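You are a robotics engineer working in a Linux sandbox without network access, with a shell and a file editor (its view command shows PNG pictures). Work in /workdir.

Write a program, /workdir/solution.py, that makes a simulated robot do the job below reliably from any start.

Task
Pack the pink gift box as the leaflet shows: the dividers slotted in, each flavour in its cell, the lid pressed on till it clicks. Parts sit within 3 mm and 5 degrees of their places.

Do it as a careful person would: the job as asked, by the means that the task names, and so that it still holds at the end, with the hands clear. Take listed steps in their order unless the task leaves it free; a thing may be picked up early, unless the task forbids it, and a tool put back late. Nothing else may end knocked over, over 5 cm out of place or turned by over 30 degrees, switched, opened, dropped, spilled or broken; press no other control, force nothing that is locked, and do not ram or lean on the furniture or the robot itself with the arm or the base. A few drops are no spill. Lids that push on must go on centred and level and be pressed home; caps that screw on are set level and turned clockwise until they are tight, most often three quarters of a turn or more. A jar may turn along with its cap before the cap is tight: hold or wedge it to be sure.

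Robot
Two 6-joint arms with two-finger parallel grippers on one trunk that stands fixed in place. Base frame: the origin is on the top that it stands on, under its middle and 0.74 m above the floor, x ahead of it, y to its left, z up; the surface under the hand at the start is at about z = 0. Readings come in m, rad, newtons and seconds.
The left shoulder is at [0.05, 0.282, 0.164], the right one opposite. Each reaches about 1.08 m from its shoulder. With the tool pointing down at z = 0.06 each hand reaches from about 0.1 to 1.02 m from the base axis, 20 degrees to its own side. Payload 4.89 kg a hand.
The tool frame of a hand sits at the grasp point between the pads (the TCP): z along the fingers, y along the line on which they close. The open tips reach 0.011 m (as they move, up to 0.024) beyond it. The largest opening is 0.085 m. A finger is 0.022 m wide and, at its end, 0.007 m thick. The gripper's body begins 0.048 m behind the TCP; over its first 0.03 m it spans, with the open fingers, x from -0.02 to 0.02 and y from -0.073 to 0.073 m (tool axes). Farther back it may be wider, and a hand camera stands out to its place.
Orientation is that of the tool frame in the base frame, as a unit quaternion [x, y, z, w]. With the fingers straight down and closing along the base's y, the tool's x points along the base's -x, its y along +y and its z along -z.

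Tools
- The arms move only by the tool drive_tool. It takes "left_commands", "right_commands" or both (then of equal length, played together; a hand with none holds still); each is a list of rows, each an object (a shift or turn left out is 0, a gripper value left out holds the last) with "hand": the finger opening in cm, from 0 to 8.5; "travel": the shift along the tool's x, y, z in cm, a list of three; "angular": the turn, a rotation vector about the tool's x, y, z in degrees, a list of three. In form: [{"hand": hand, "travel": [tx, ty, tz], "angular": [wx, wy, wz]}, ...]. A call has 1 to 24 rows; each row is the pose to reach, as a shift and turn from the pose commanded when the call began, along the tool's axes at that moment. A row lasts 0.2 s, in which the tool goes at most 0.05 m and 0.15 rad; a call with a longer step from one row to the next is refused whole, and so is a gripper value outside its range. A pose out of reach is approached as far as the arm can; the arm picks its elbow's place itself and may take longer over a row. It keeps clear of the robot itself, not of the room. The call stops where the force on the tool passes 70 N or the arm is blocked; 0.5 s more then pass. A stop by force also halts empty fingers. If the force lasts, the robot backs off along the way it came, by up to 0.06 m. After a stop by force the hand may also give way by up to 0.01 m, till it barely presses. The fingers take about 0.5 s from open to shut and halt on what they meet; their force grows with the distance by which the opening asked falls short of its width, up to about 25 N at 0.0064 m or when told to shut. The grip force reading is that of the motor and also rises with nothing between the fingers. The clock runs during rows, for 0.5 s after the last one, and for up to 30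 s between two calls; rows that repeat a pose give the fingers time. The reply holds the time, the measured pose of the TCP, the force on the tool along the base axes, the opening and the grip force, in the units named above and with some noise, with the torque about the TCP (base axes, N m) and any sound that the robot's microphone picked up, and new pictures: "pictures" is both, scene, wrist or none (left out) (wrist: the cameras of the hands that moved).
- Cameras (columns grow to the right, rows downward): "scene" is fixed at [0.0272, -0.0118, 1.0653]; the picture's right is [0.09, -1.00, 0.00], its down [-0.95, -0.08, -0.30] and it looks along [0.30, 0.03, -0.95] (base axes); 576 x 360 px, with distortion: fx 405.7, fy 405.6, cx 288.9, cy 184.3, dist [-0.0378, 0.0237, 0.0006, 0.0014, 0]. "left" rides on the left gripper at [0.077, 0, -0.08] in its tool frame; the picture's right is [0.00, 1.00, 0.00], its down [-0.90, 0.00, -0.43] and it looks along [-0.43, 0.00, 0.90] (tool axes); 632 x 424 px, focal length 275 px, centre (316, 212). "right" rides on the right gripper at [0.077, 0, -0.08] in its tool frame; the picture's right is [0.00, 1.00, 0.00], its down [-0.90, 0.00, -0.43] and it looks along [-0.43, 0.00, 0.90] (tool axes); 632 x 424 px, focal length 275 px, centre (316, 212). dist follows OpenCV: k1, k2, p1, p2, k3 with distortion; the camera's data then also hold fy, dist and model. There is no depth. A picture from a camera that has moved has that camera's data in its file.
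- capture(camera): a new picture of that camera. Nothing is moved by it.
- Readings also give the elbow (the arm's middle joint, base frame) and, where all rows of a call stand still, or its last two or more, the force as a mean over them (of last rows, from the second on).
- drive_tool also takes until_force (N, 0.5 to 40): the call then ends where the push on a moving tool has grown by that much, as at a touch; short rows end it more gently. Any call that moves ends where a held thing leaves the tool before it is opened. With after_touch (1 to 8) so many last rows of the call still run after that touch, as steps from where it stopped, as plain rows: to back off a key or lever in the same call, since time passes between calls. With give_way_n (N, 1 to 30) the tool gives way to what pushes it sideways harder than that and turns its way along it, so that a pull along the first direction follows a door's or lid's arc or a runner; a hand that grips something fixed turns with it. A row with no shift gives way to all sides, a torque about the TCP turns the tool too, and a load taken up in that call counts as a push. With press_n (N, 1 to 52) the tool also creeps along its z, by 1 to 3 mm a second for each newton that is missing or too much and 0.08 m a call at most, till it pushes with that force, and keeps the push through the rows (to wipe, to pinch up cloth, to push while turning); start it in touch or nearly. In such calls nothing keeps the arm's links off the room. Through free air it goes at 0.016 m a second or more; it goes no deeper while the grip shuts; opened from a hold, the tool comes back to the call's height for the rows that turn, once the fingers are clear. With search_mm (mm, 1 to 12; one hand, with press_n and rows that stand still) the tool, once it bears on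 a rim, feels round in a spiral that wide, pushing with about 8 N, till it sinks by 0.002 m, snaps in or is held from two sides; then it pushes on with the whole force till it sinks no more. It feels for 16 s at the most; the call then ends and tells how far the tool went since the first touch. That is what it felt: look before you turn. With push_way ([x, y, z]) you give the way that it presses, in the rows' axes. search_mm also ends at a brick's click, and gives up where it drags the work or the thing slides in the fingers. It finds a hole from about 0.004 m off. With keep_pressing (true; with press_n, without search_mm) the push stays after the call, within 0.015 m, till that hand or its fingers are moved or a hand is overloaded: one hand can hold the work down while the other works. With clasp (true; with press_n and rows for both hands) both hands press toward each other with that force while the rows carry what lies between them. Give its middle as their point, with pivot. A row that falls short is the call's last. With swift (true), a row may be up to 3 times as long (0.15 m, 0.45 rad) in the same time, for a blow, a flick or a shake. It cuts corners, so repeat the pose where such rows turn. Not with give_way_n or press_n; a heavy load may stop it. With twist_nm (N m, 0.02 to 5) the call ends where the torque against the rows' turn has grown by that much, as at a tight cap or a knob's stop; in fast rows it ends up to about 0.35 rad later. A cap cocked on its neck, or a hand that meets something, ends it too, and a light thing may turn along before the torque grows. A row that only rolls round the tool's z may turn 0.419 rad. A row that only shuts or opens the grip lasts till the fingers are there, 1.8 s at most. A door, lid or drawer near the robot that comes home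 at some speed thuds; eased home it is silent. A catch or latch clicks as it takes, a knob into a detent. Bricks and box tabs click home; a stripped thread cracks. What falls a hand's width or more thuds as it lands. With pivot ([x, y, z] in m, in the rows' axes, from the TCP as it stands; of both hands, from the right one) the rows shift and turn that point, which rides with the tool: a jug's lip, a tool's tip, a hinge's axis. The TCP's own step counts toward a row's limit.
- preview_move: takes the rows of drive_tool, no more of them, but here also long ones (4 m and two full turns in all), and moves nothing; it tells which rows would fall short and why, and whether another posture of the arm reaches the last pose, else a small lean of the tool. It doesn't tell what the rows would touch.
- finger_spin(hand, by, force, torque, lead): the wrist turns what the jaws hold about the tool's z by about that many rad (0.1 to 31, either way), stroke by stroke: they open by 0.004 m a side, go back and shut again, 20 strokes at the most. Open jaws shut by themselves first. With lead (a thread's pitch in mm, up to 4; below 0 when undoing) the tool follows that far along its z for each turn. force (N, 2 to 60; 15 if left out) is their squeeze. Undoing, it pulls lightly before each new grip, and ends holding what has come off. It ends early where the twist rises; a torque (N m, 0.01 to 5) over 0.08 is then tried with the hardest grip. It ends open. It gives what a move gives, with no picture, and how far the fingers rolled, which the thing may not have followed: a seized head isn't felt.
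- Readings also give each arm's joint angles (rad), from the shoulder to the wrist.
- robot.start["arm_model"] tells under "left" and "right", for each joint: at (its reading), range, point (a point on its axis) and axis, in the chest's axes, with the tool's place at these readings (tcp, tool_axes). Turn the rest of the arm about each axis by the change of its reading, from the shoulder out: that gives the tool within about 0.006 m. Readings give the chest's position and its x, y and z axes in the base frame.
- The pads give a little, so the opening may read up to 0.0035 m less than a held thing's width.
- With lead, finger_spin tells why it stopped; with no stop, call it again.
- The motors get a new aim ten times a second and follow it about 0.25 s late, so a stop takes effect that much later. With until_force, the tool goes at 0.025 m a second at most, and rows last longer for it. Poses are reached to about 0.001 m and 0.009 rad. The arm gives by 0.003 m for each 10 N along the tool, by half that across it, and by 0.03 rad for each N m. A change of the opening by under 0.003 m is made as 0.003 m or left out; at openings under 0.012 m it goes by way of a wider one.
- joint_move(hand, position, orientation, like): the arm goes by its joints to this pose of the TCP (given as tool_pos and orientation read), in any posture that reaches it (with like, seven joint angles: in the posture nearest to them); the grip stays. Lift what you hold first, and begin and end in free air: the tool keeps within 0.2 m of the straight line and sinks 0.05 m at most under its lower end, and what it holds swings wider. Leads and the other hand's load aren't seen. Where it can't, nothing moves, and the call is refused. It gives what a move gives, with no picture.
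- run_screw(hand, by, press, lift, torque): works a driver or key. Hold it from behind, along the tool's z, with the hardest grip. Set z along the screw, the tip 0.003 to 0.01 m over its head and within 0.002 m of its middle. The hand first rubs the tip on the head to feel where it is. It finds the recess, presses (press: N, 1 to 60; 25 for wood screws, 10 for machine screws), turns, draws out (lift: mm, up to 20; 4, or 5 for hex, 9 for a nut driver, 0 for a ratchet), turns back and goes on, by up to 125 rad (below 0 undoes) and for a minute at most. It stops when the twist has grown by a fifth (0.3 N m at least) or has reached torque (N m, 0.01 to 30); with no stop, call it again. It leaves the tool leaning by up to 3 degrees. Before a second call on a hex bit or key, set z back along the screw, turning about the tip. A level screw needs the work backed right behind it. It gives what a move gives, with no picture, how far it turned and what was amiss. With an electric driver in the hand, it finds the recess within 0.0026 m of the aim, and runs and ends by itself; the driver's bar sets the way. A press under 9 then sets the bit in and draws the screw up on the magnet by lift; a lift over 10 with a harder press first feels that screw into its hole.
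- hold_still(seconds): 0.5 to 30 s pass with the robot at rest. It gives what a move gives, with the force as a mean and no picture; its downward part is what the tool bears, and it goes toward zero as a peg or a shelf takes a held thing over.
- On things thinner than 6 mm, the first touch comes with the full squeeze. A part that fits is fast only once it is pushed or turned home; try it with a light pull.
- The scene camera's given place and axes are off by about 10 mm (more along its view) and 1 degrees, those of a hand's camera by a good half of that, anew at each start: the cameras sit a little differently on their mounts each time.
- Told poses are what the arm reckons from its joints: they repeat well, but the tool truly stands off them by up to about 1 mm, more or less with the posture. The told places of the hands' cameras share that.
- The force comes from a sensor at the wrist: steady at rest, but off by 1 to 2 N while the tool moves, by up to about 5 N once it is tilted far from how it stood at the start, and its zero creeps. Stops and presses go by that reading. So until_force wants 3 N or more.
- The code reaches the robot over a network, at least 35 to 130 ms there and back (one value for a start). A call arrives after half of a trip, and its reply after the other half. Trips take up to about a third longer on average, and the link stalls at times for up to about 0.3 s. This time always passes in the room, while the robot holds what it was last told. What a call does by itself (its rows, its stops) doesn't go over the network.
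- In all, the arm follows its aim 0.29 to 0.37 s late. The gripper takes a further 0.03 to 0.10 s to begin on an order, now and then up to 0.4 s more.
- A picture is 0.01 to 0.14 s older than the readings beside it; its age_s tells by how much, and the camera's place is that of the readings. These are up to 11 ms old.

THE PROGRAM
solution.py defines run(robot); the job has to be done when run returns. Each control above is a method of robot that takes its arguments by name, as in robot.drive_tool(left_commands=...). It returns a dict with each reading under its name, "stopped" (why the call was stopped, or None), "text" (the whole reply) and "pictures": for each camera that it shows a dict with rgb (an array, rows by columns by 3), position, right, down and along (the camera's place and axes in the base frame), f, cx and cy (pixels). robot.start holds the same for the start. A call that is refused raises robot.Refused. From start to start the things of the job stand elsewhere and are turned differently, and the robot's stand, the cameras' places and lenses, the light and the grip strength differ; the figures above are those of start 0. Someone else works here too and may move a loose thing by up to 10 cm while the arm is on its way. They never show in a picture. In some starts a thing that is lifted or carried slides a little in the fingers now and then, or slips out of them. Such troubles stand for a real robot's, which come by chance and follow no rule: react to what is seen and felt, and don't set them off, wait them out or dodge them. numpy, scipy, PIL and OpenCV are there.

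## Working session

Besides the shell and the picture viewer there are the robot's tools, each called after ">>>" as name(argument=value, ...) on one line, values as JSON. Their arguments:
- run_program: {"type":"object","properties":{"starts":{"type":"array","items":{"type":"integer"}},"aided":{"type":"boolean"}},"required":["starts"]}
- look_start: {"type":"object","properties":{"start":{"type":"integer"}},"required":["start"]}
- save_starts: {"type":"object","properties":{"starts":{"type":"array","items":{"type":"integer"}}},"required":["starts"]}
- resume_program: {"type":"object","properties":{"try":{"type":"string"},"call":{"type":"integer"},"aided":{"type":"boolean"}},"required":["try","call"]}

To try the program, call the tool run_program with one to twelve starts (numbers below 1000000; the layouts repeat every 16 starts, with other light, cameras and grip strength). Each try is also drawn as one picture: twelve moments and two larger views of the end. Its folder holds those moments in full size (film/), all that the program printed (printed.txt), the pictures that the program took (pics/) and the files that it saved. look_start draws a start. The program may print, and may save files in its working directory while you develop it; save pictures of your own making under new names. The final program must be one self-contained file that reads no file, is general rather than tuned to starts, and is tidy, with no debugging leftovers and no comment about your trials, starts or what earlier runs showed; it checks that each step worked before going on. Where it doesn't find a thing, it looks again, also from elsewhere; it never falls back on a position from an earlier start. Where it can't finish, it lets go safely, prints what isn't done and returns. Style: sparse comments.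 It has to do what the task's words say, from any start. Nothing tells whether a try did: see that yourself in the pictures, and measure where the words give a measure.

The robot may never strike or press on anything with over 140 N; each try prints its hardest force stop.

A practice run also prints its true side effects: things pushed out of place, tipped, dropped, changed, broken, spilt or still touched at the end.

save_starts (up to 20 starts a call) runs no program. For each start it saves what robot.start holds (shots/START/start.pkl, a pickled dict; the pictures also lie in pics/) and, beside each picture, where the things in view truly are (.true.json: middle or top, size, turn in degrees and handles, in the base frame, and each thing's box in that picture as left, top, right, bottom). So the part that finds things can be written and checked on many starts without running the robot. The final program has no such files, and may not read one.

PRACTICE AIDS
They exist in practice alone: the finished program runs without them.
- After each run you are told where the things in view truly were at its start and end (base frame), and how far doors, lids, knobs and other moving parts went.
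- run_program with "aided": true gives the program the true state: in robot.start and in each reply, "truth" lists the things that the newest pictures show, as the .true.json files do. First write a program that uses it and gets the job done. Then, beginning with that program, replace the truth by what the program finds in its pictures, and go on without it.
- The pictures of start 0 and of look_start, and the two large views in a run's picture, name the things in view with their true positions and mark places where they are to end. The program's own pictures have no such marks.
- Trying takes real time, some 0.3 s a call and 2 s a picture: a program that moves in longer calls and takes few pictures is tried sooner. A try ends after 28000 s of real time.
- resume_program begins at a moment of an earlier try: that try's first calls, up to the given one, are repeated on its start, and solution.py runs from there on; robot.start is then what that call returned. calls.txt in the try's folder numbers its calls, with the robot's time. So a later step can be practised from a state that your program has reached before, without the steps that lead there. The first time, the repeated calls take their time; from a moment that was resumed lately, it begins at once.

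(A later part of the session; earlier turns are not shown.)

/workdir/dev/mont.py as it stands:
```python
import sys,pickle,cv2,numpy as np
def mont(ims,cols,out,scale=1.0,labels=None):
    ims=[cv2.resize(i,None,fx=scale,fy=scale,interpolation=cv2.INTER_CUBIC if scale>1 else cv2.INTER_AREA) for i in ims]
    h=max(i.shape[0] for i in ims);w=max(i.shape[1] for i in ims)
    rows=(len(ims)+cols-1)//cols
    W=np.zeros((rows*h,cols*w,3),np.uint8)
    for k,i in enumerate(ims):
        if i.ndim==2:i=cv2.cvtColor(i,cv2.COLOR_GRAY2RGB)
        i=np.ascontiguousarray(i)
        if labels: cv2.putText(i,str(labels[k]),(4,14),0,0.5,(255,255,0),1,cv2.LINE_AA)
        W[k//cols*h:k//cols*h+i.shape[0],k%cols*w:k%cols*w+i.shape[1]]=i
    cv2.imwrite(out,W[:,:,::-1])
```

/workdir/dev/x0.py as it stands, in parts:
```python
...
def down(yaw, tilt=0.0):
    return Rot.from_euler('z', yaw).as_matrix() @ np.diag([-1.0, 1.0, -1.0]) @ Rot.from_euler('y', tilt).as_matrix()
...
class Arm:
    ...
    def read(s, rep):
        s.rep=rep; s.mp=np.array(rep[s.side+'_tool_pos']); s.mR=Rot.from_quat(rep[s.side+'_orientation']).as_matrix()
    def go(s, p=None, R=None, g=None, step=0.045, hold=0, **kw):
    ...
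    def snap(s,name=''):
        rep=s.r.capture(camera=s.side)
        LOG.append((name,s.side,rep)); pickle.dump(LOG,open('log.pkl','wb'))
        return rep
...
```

View /workdir/pics/a.png

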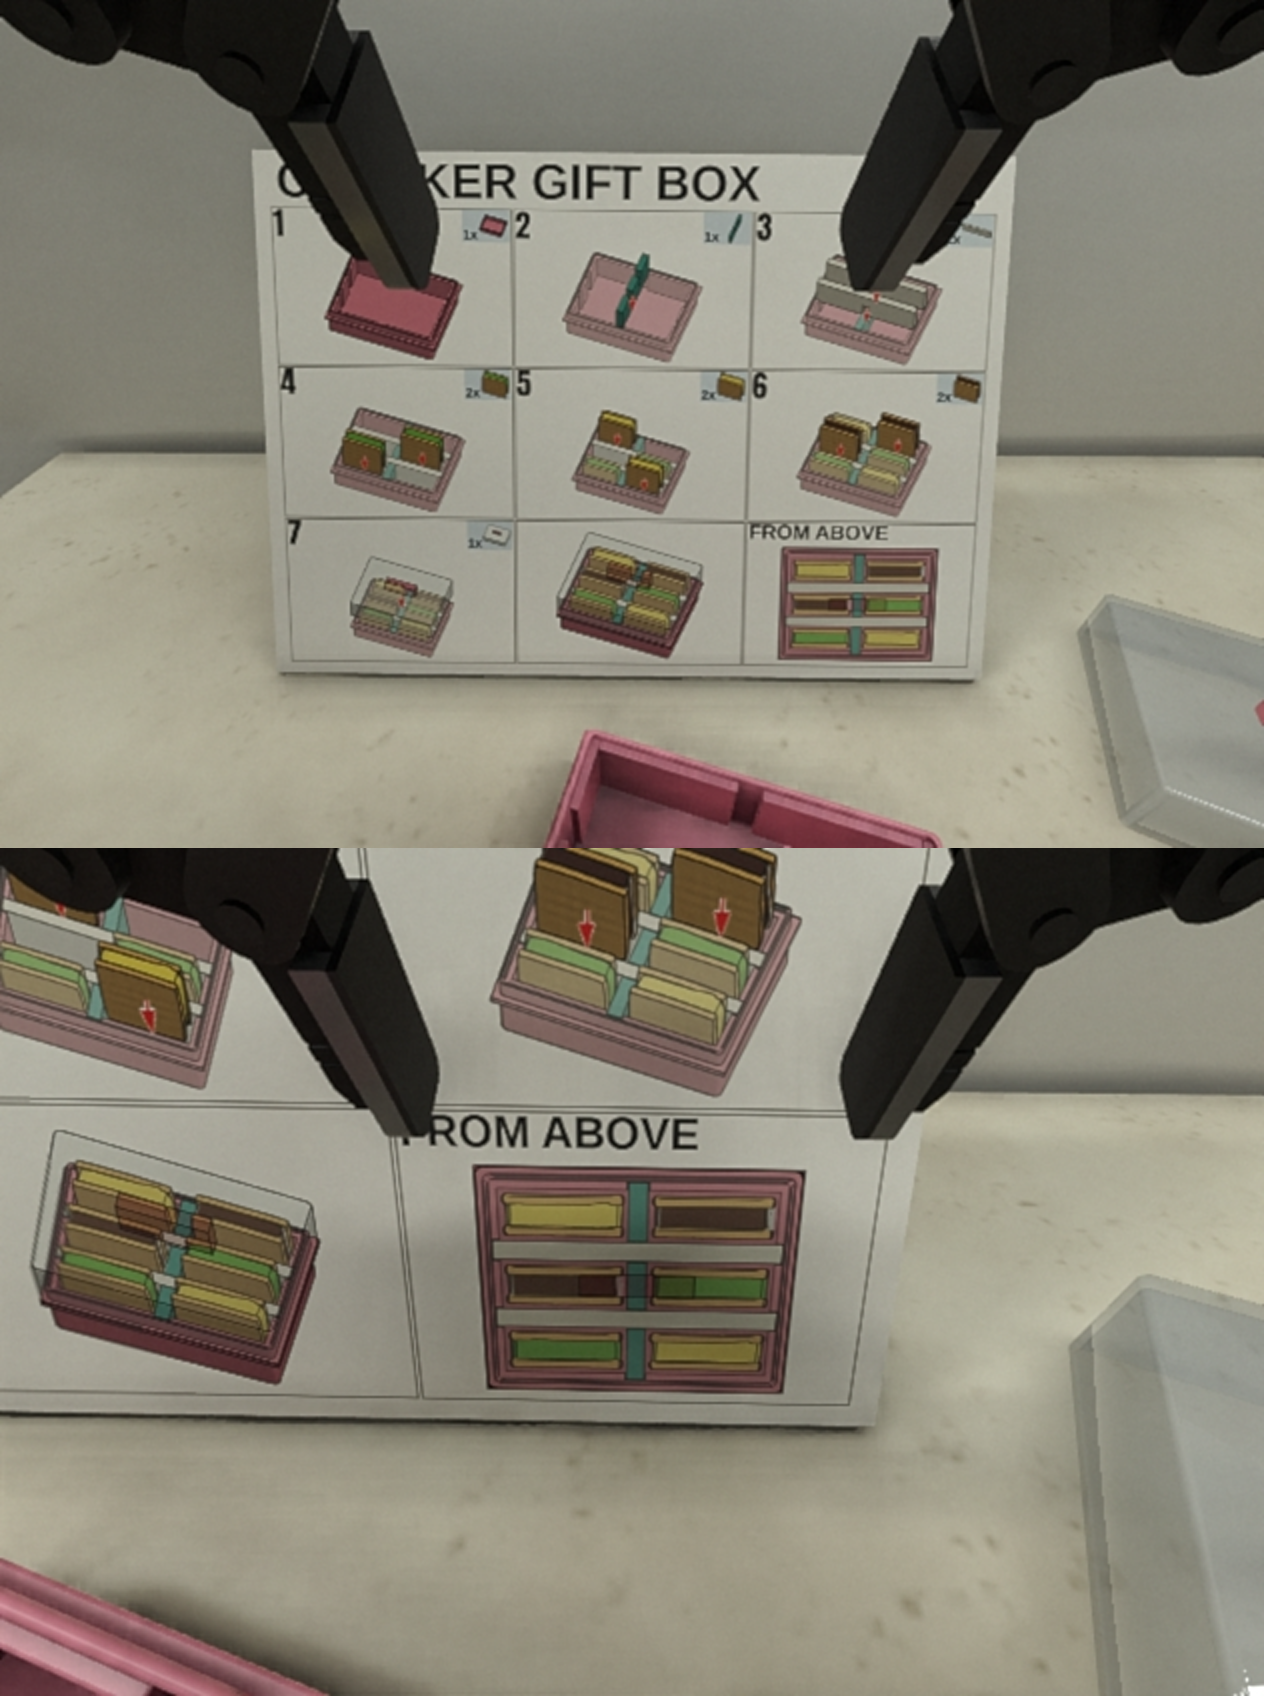

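View /workdir/pics/b.png

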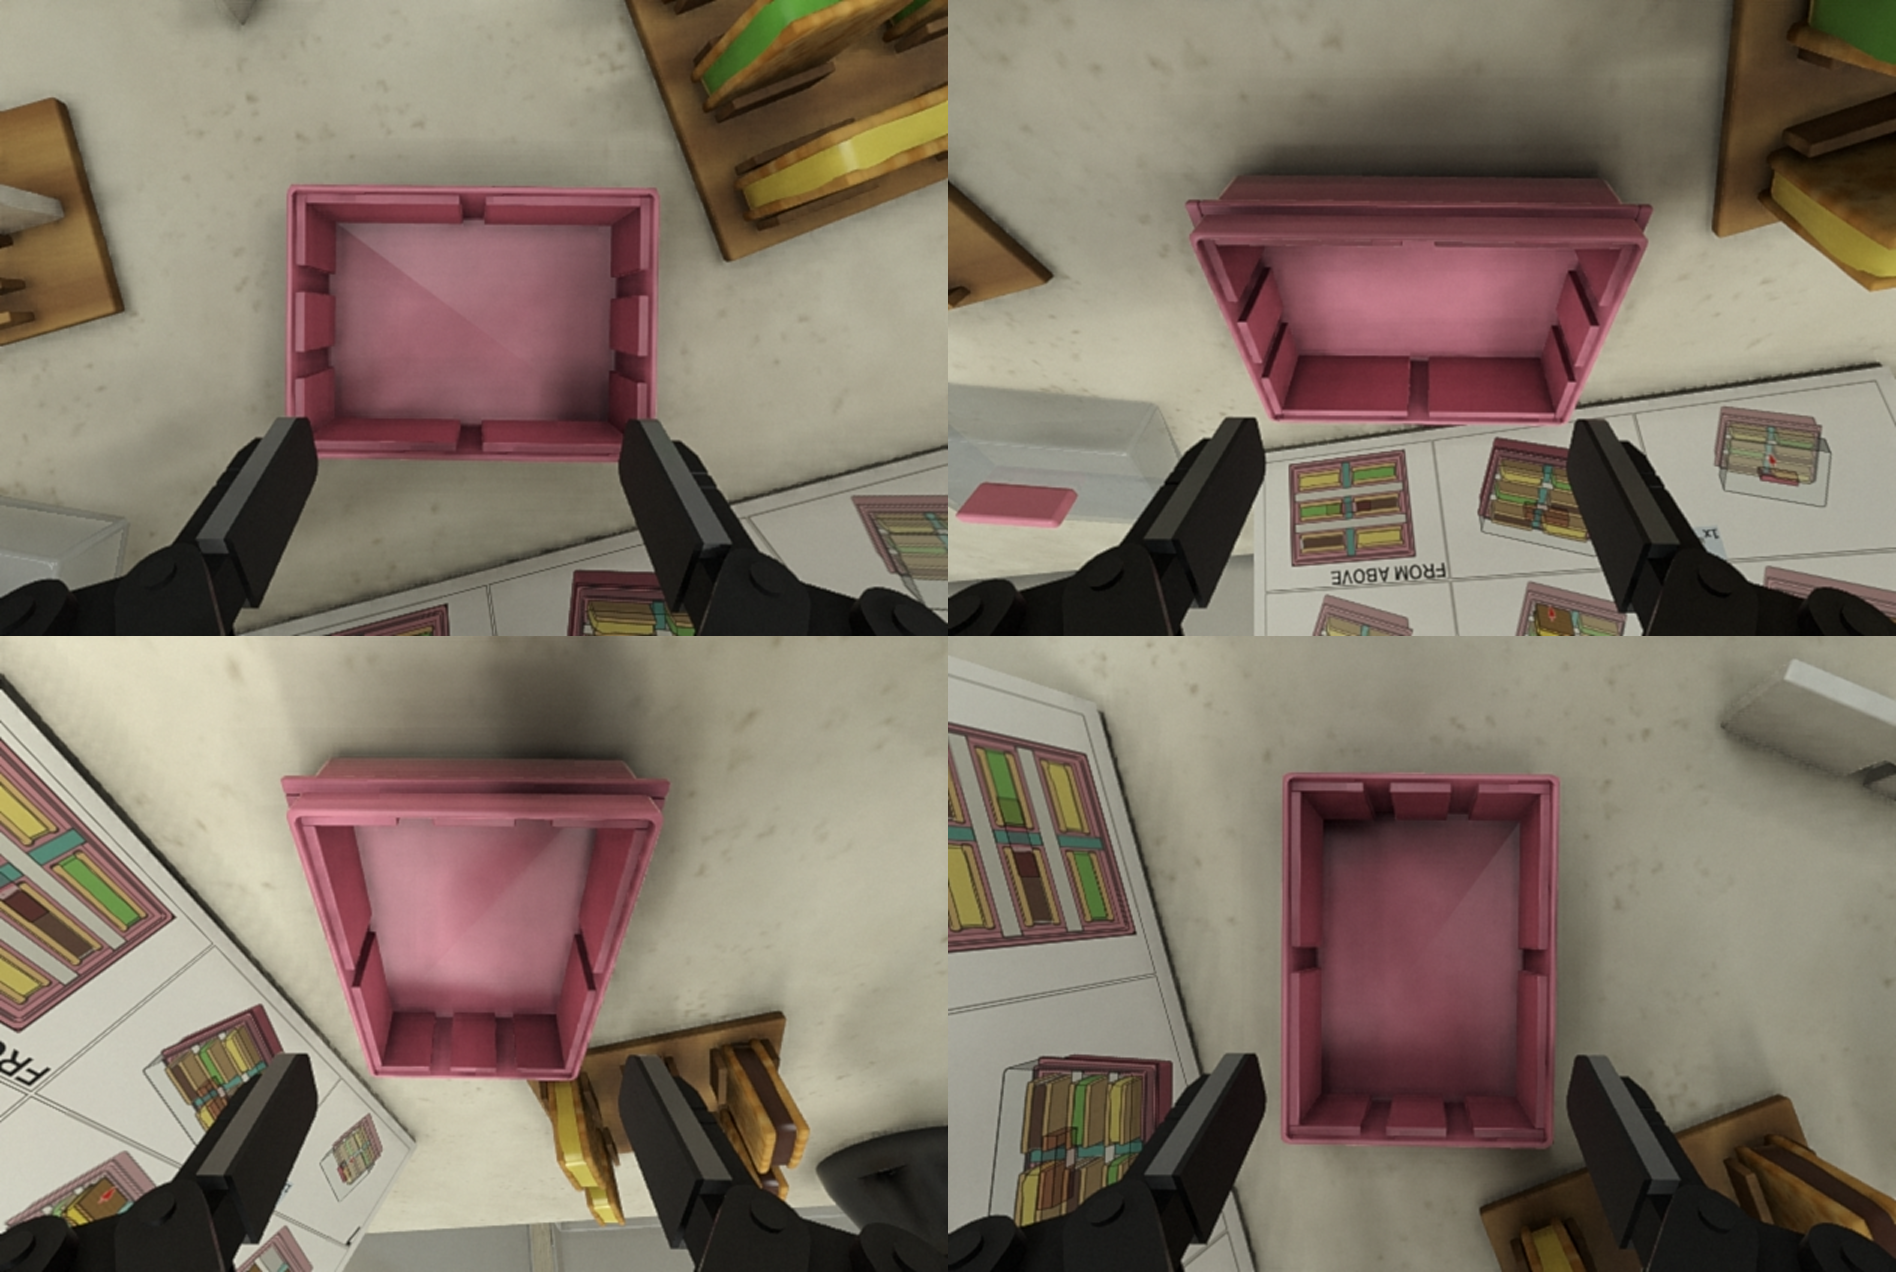

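View /workdir/pics/c.png

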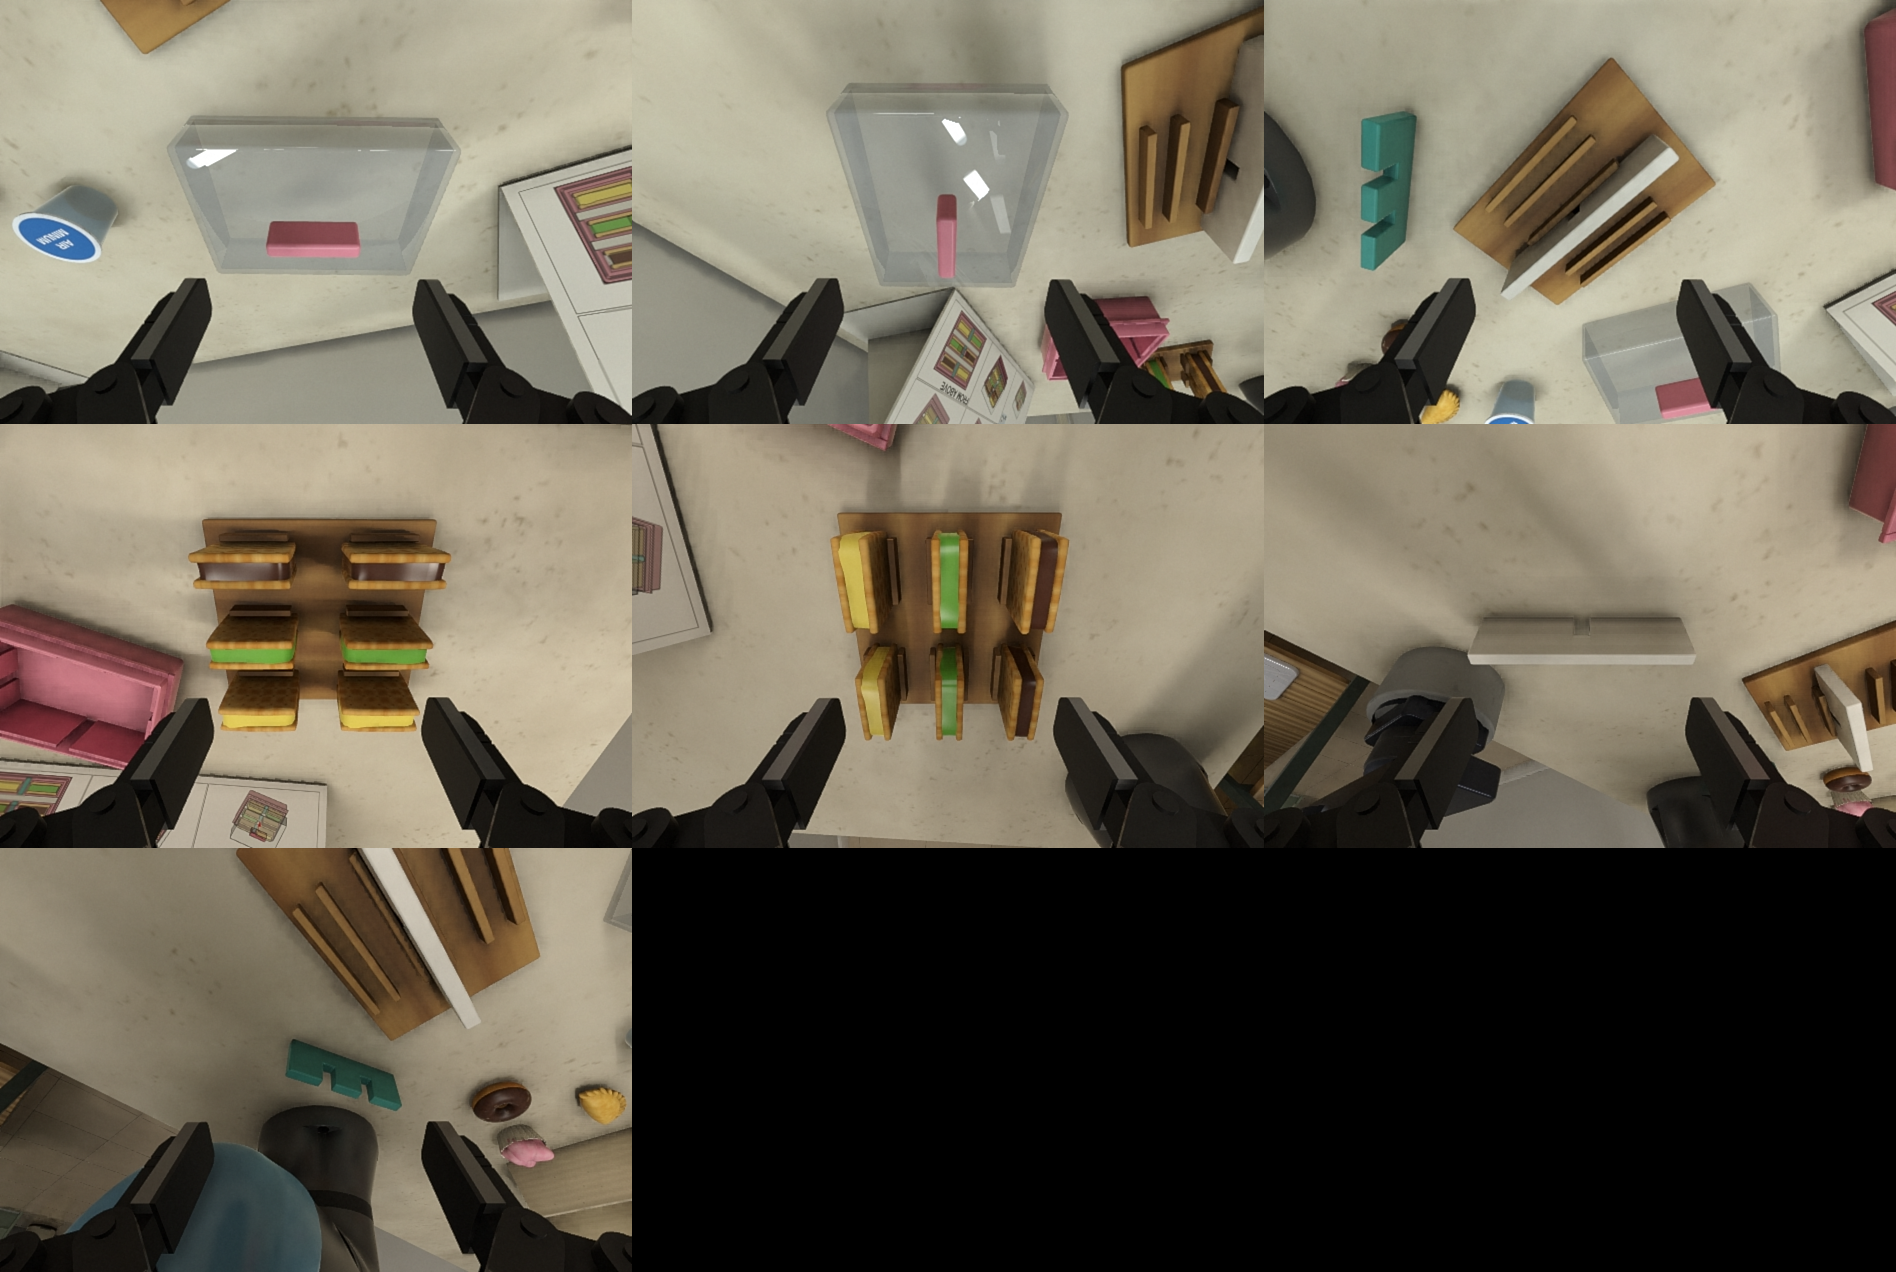

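```bash
cd /workdir; cat dev/x0.py > solution.py; cat >> solution.py <<'E'
def prev(a,poses):
    rows=[{'hand':a.g,'travel':list(a.R.T@(np.array(p)-a.p)*100),'angular':list(np.degrees(Rot.from_matrix(a.R.T@R).as_rotvec()))} for p,R in poses]
    t=time.time()
    r=a.r.preview_move(**{a.side+'_commands':rows})
    print('PREV',round(time.time()-t,2),{k:v for k,v in r.items() if k not in('truth','text')})
    return r
def run(robot):
    a=Arm(robot,'right'); l=Arm(robot,'left')
    a.go([0.4,-0.3,0.4]); a.go([0.3,-0.75,0.45],down(-0.8))
    print(a.rep['text'])
    l.go([0.35,0.2,0.3])
    for y in (0,180):
        R=down(np.radians(-90)); R2=down(np.radians(-91+90-y))
        r=prev(l,[([0.3,0,0.3],R),([0.149,-0.32,0.2],R2),([0.149,-0.32,0.1],R2),([0.149,-0.32,0.02],R2)])
    print(r['text'])
    l.go([0.3,0,0.2],down(-1.57))
    l.go([0.0,0,0.15],down(-1.57))
    print(l.rep['text'])
    p=l.mp.copy()
    rep=robot.drive_tool(left_commands=[{'travel':[0,0,-3]}]); print(p,rep['left_tool_pos'])
    l.read(rep); l.p=l.mp.copy()
    l.go([0.25,0,0.2]); l.go([0.25,0,0.15],down(np.radians(-170)))
    l.snap('mast')
    l.go([0.25,0,0.3],down(np.radians(-170),-0.7));l.snap('mast')
    l.go([0.3,0.1,0.3],down(-1.57))
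    l.go([0.14,0.2,0.2],down(np.radians(-110),-0.7));l.snap('mast')
    l.go([0.3,0.1,0.3],down(-1.57))
    for g in (6,4,3,2,1,0):
        l.go(g=g,hold=3); l.snap('g%d'%g)
    r=robot.hold_still(seconds=0.5); print(r['text'])
E
```

```text
(no output)
```

>>> run_program(starts=[1])

```text
start 1: the program ran to its end; ended at 40 s after 30 calls; force stops 0; side effects: none; picture: runs/004_start1/film.png
truly, at the start (base frame, m): pink gift box middle [0.358, 0.017, 0.023], turned 128.0 degrees; short teal divider middle [0.149, -0.32, 0.005], turned -1.0 degrees; long white divider middle [0.161, 0.113, 0.02], turned -131.0 degrees; long white divider middle [0.252, -0.196, 0.028], turned -84.0 degrees; pandan filled cracker middle [0.348, 0.293, 0.039], turned -97.0 degrees; vanilla filled cracker middle [0.405, 0.285, 0.039], turned -97.0 degrees; chocolate filled cracker middle [0.29, 0.3, 0.039], turned -97.0 degrees; pandan filled cracker middle [0.336, 0.197, 0.039], turned -97.0 degrees; vanilla filled cracker middle [0.393, 0.19, 0.039], turned -97.0 degrees; chocolate filled cracker middle [0.278, 0.205, 0.039], turned -97.0 degrees; clear gift box lid middle [0.402, -0.205, 0.032], turned -99.0 degrees; gift box leaflet middle [0.617, 0.014, 0.133], turned -89.0 degrees; cracker rack middle [0.342, 0.245, 0.012], turned -97.0 degrees; divider rack middle [0.212, -0.2, 0.01], turned -84.0 degrees
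truly, at the end (base frame, m): pink gift box middle [0.358, 0.017, 0.023], turned 128.0 degrees; short teal divider middle [0.149, -0.32, 0.005], turned -1.0 degrees; long white divider middle [0.161, 0.113, 0.02], turned -131.0 degrees; long white divider middle [0.252, -0.196, 0.028], turned -84.0 degrees; pandan filled cracker middle [0.348, 0.293, 0.039], turned -97.0 degrees; vanilla filled cracker middle [0.405, 0.285, 0.039], turned -97.0 degrees; pandan filled cracker middle [0.336, 0.197, 0.039], turned -97.0 degrees; vanilla filled cracker middle [0.393, 0.19, 0.039], turned -97.0 degrees; chocolate filled cracker middle [0.278, 0.205, 0.039], turned -97.0 degrees; clear gift box lid middle [0.402, -0.205, 0.032], turned -99.0 degrees; snack box tuck flap middle [0.379, -0.69, 0.248], turned to 0.0 degrees (shut 90.0, open 0.0); snack box right lid wing middle [0.379, -0.815, 0.146], turned to 0.0 degrees (shut 90.0, open 0.0); snack box lid middle [0.379, -0.69, 0.143], turned to 0.0 degrees (shut 90.0, open 0.0); cracker rack middle [0.342, 0.245, 0.012], turned -97.0 degrees; snack box left lid wing middle [0.379, -0.565, 0.146], turned to 0.0 degrees (shut 90.0, open 0.0); gift box leaflet middle [0.617, 0.014, 0.133], turned -89.0 degrees
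truly, parts that move: snack box left lid wing turns from 90 (shut) to 0 (open) degrees: 0 at the start, 0 to 0 on the way, 0 at the end; snack box tuck flap turns from 90 (shut) to 0 (open) degrees: 0 at the start, 0 to 0 on the way, 0 at the end; snack box lid turns from 90 (shut) to 0 (open) degrees: 0 at the start, 0 to 0 on the way, 0 at the end; snack box right lid wing turns from 90 (shut) to 0 (open) degrees: 0 at the start, 0 to 0 on the way, 0 at the end
w 6: the arm would meet the robot's body; short by 0.027 m and 0.0 rad)
right_tool_pos: [0.2997, -0.7498, 0.4496]
right_orientation: [0.39, 0.921, 0.002, 0.001]
right_force: [0.1, 0.5, 0.1]
right_ft_torque: [-0.06, 0.02, -0.01]
right_opening: 0.0853
right_finger_force: 0.0
right_joint angles: [-1.279, -0.215, 0.0, 1.494, 1.278, 1.569, -0.476]
right_elbow: [0.0411, -0.332, 0.579]
left joints allow a turn about the tool's z of: [0.0, 0.0]
chest position: [0.0, -0.0, 0.164]
chest axes: [[1.0, 0.0, 0.0], [0.0, 1.0, 0.0], [0.0, 0.0, 1.0]]
[ 0.0689 -0.0003  0.1608] [0.0701, 0.0005, 0.1909]
left t 15.9 err [-0.6 -0.1  0.4] [ 0.16  0.   -0.13] None F [-0.1, 0.1, -0.4] op 0.0853 0.1
left t 18.7 err [-0.4 -0.1  0. ] [-0.11 -0.01  0.1 ] None F [-0.1, 0.1, 0.2] op 0.0853 0.0
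left t 20.5 err [-0.1 -0.2  0.5] [-0.04 -0.44  0.17] None F [-0.4, 1.0, -0.6] op 0.0853 0.0
left t 23.6 err [-0.5 -0.2  0.3] [-0.16 -0.    0.12] None F [0.0, 0.2, -0.6] op 0.0853 0.0
left t 25.6 err [ 22.8 -15.6  14.7] [ 5.8  -1.33  3.02] None F [-1.4, 0.0, -0.5] op 0.0853 0.1
left t 27.7 err [ 25.6 -17.2   7.1] [ 5.68 -1.13  2.87] None F [0.1, 0.8, -0.2] op 0.0853 0.2
left t 29.5 err [ 25.9 -17.3   7.5] [ 5.68 -1.13  2.87] None F [0.5, 0.6, -0.5] op 0.0603 0.1
left t 31.3 err [ 25.9 -17.3   7.5] [ 5.68 -1.13  2.87] None F [0.5, 0.8, -0.8] op 0.0405 0.0
left t 33.2 err [ 25.9 -17.3   7.4] [ 5.68 -1.13  2.87] None F [0.6, 0.7, -0.5] op 0.0304 0.0
left t 35.0 err [ 25.9 -17.3   7.4] [ 5.68 -1.13  2.87] None F [0.5, 0.6, -0.6] op 0.0204 0.1
left t 36.9 err [ 25.9 -17.3   7.4] [ 5.68 -1.13  2.87] None F [0.6, 0.6, -0.5] op 0.0104 0.1
left t 38.7 err [ 25.9 -17.3   7.4] [ 5.68 -1.13  2.87] None F [0.6, 0.7, -0.6] op 0.0 20.5
t: 39.9
left_tool_pos: [0.3259, 0.0827, 0.3074]
left_orientation: [0.688, 0.724, 0.042, -0.028]
left_force: [0.6, 0.4, -0.8]
left_mean force: [0.55, 0.66, -0.69]
left_ft_torque: [-0.07, 0.07, 0.02]
left_opening: 0.0
left_finger_force: 20.3
left_joint angles: [0.639, -0.154, 0.0, 1.805, 1.606, 1.662, -0.88]
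left_elbow: [0.004, 0.453, 0.5838]
right_tool_pos: [0.2998, -0.7498, 0.4496]
right_orientation: [0.39, 0.921, 0.002, 0.001]
right_force: [-0.1, 0.2, 0.0]
right_mean force: [0.03, 0.25, -0.01]
right_ft_torque: [-0.02, -0.03, -0.01]
right_opening: 0.0853
right_finger_force: 0.1
right_joint angles: [-1.279, -0.215, 0.0, 1.494, 1.278, 1.569, -0.476]
right_elbow: [0.0411, -0.332, 0.579]
chest position: [0.0, -0.0, 0.164]
chest axes: [[1.0, 0.0, 0.0], [0.0, 1.0, 0.0], [0.0, 0.0, 1.0]]
```

```bash
cd /workdir; grep -v "joint angles\|elbow\|chest\|torque\|finger_force\|opening" runs/004_start1/printed.txt | head -40 | cut -c1-900; python3 -c "
import sys;sys.path.insert(0,'dev')
from mont import *
L=pickle.load(open('runs/004_start1/log.pkl','rb'))
I=[list(r['pictures'].values())[0]['rgb'] for n,s,r in L]
mont(I,3,'pics/c.png',0.8)
"
```

```text
right t 2.4 err [-0.5  0.2 -0.2] [ 0.23 -0.11  0.  ] None F [0.3, -0.2, -0.4] op 0.0853 0.0
right t 5.3 err [-0.3  0.  -0.3] [ 0.32 -0.13 -0.06] None F [0.1, 0.3, -0.2] op 0.0853 0.1
t: 5.3
left_tool_pos: [0.6379, 0.479, 0.3133]
left_orientation: [0.0, 1.0, 0.0, 0.0]
left_force: [0.2, -0.1, -0.2]
right_tool_pos: [0.2997, -0.75, 0.4497]
right_orientation: [0.39, 0.921, 0.003, 0.0]
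right_force: [0.1, 0.3, -0.2]
right joints allow a turn about the tool's z of: [3.491, -2.443]
left t 7.9 err [-0.3 -0.1 -0.2] [ 0.11 -0.23  0.  ] None F [0.2, 0.1, -0.3] op 0.0853 0.1
PREV 0.19 {'stopped': None, 'left hand would fall short': 'row 2, 3, 4 (row 2: the arm would meet the other arm; short by 0.167 m and 0.698 rad; no clear posture reaches the last pose from here)', 'pictures': {}}
PREV 0.26 {'stopped': None, 'left hand would fall short': 'row 2, 3, 4 (row 2: the arm would meet the other arm; short by 0.166 m and 2.129 rad; no clear posture reaches the last pose from here)', 'pictures': {}}
left hand would fall short: row 2, 3, 4 (row 2: the arm would meet the other arm; short by 0.166 m and 2.129 rad; no clear posture reaches the last pose from here)
left t 11.2 err [-0.2 -0.3 -0.6] [ 0.32 -0.16 -0.13] None F [0.5, 0.6, -0.5] op 0.0853 0.0
left t 13.2 err [68.9 -0.3 10.8] [ 0.16 -0.16 -0.21] None F [0.6, 0.0, -0.1] op 0.0853 0.1
t: 13.2
left_tool_pos: [0.0689, -0.0003, 0.1608]
left_orientation: [0.708, 0.706, 0.002, 0.0]
left_force: [0.6, 0.0, -0.1]
left hand out of reach, approached as far as the arm can: row 6 (row 6: the arm would meet the robot's body; short by 0.027 m and 0.0 rad)
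right_tool_pos: [0.2997, -0.7498, 0.4496]
right_orientation: [0.39, 0.921, 0.002, 0.001]
right_force: [0.1, 0.5, 0.1]
left joints allow a turn about the tool's z of: [0.0, 0.0]
[ 0.0689 -0.0003  0.1608] [0.0701, 0.0005, 0.1909]
left t 15.9 err [-0.6 -0.1  0.4] [ 0.16  0.   -0.13] None F [-0.1, 0.1, -0.4] op 0.0853 0.1
left t 18.7 err [-0.4 -0.1  0. ] [-0.11 -0.01  0.1 ] None F [-0.1, 0.1, 0.2] op 0.0853 0.0
left t 20.5 err [-0.1 -0.2  0.5] [-0.04 -0.44  0.17] None F [-0.4, 1.0, -0.6] op 0.0853 0.0
left t 23.6 err [-0.5 -0.2  0.3] [-0.16 -0.    0.12] None F [0.0, 0.2, -0.6] op 0.0853 0.0
left t 25.6 err [ 22.8 -15.6  14.7] [ 5.8  -1.33  3.02] None F [-1.4, 0.0, -0.5] op 0.0853 0.1
left t 27.7 err [ 25.6 -17.2   7.1] [ 5.68 -1.13  2.87] None F [0.1, 0.8, -0.2] op 0.0853 0.2
left t 29.5 err [ 25.9 -17.3   7.5] [ 5.68 -1.13  2.87] None F [0.5, 0.6, -0.5] op 0.0603 0.1
left t 31.3 err [ 25.9 -17.3   7.5] [ 5.68 -1.13  2.87] None F [0.5, 0.8, -0.8] op 0.0405 0.0
left t 33.2 err [ 25.9 -17.3   7.4] [ 5.68 -1.13  2.87] None F [0.6, 0.7, -0.5] op 0.0304 0.0
left t 35.0 err [ 25.9 -17.3   7.4] [ 5.68 -1.13  2.87] None F [0.5, 0.6, -0.6] op 0.0204 0.1
left t 36.9 err [ 25.9 -17.3   7.4] [ 5.68 -1.13  2.87] None F [0.6, 0.6, -0.5] op 0.0104 0.1
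left t 38.7 err [ 25.9 -17.3   7.4] [ 5.68 -1.13  2.87] None F [0.6, 0.7, -0.6] op 0.0 20.5
t: 39.9
left_tool_pos: [0.3259, 0.0827, 0.3074]
```

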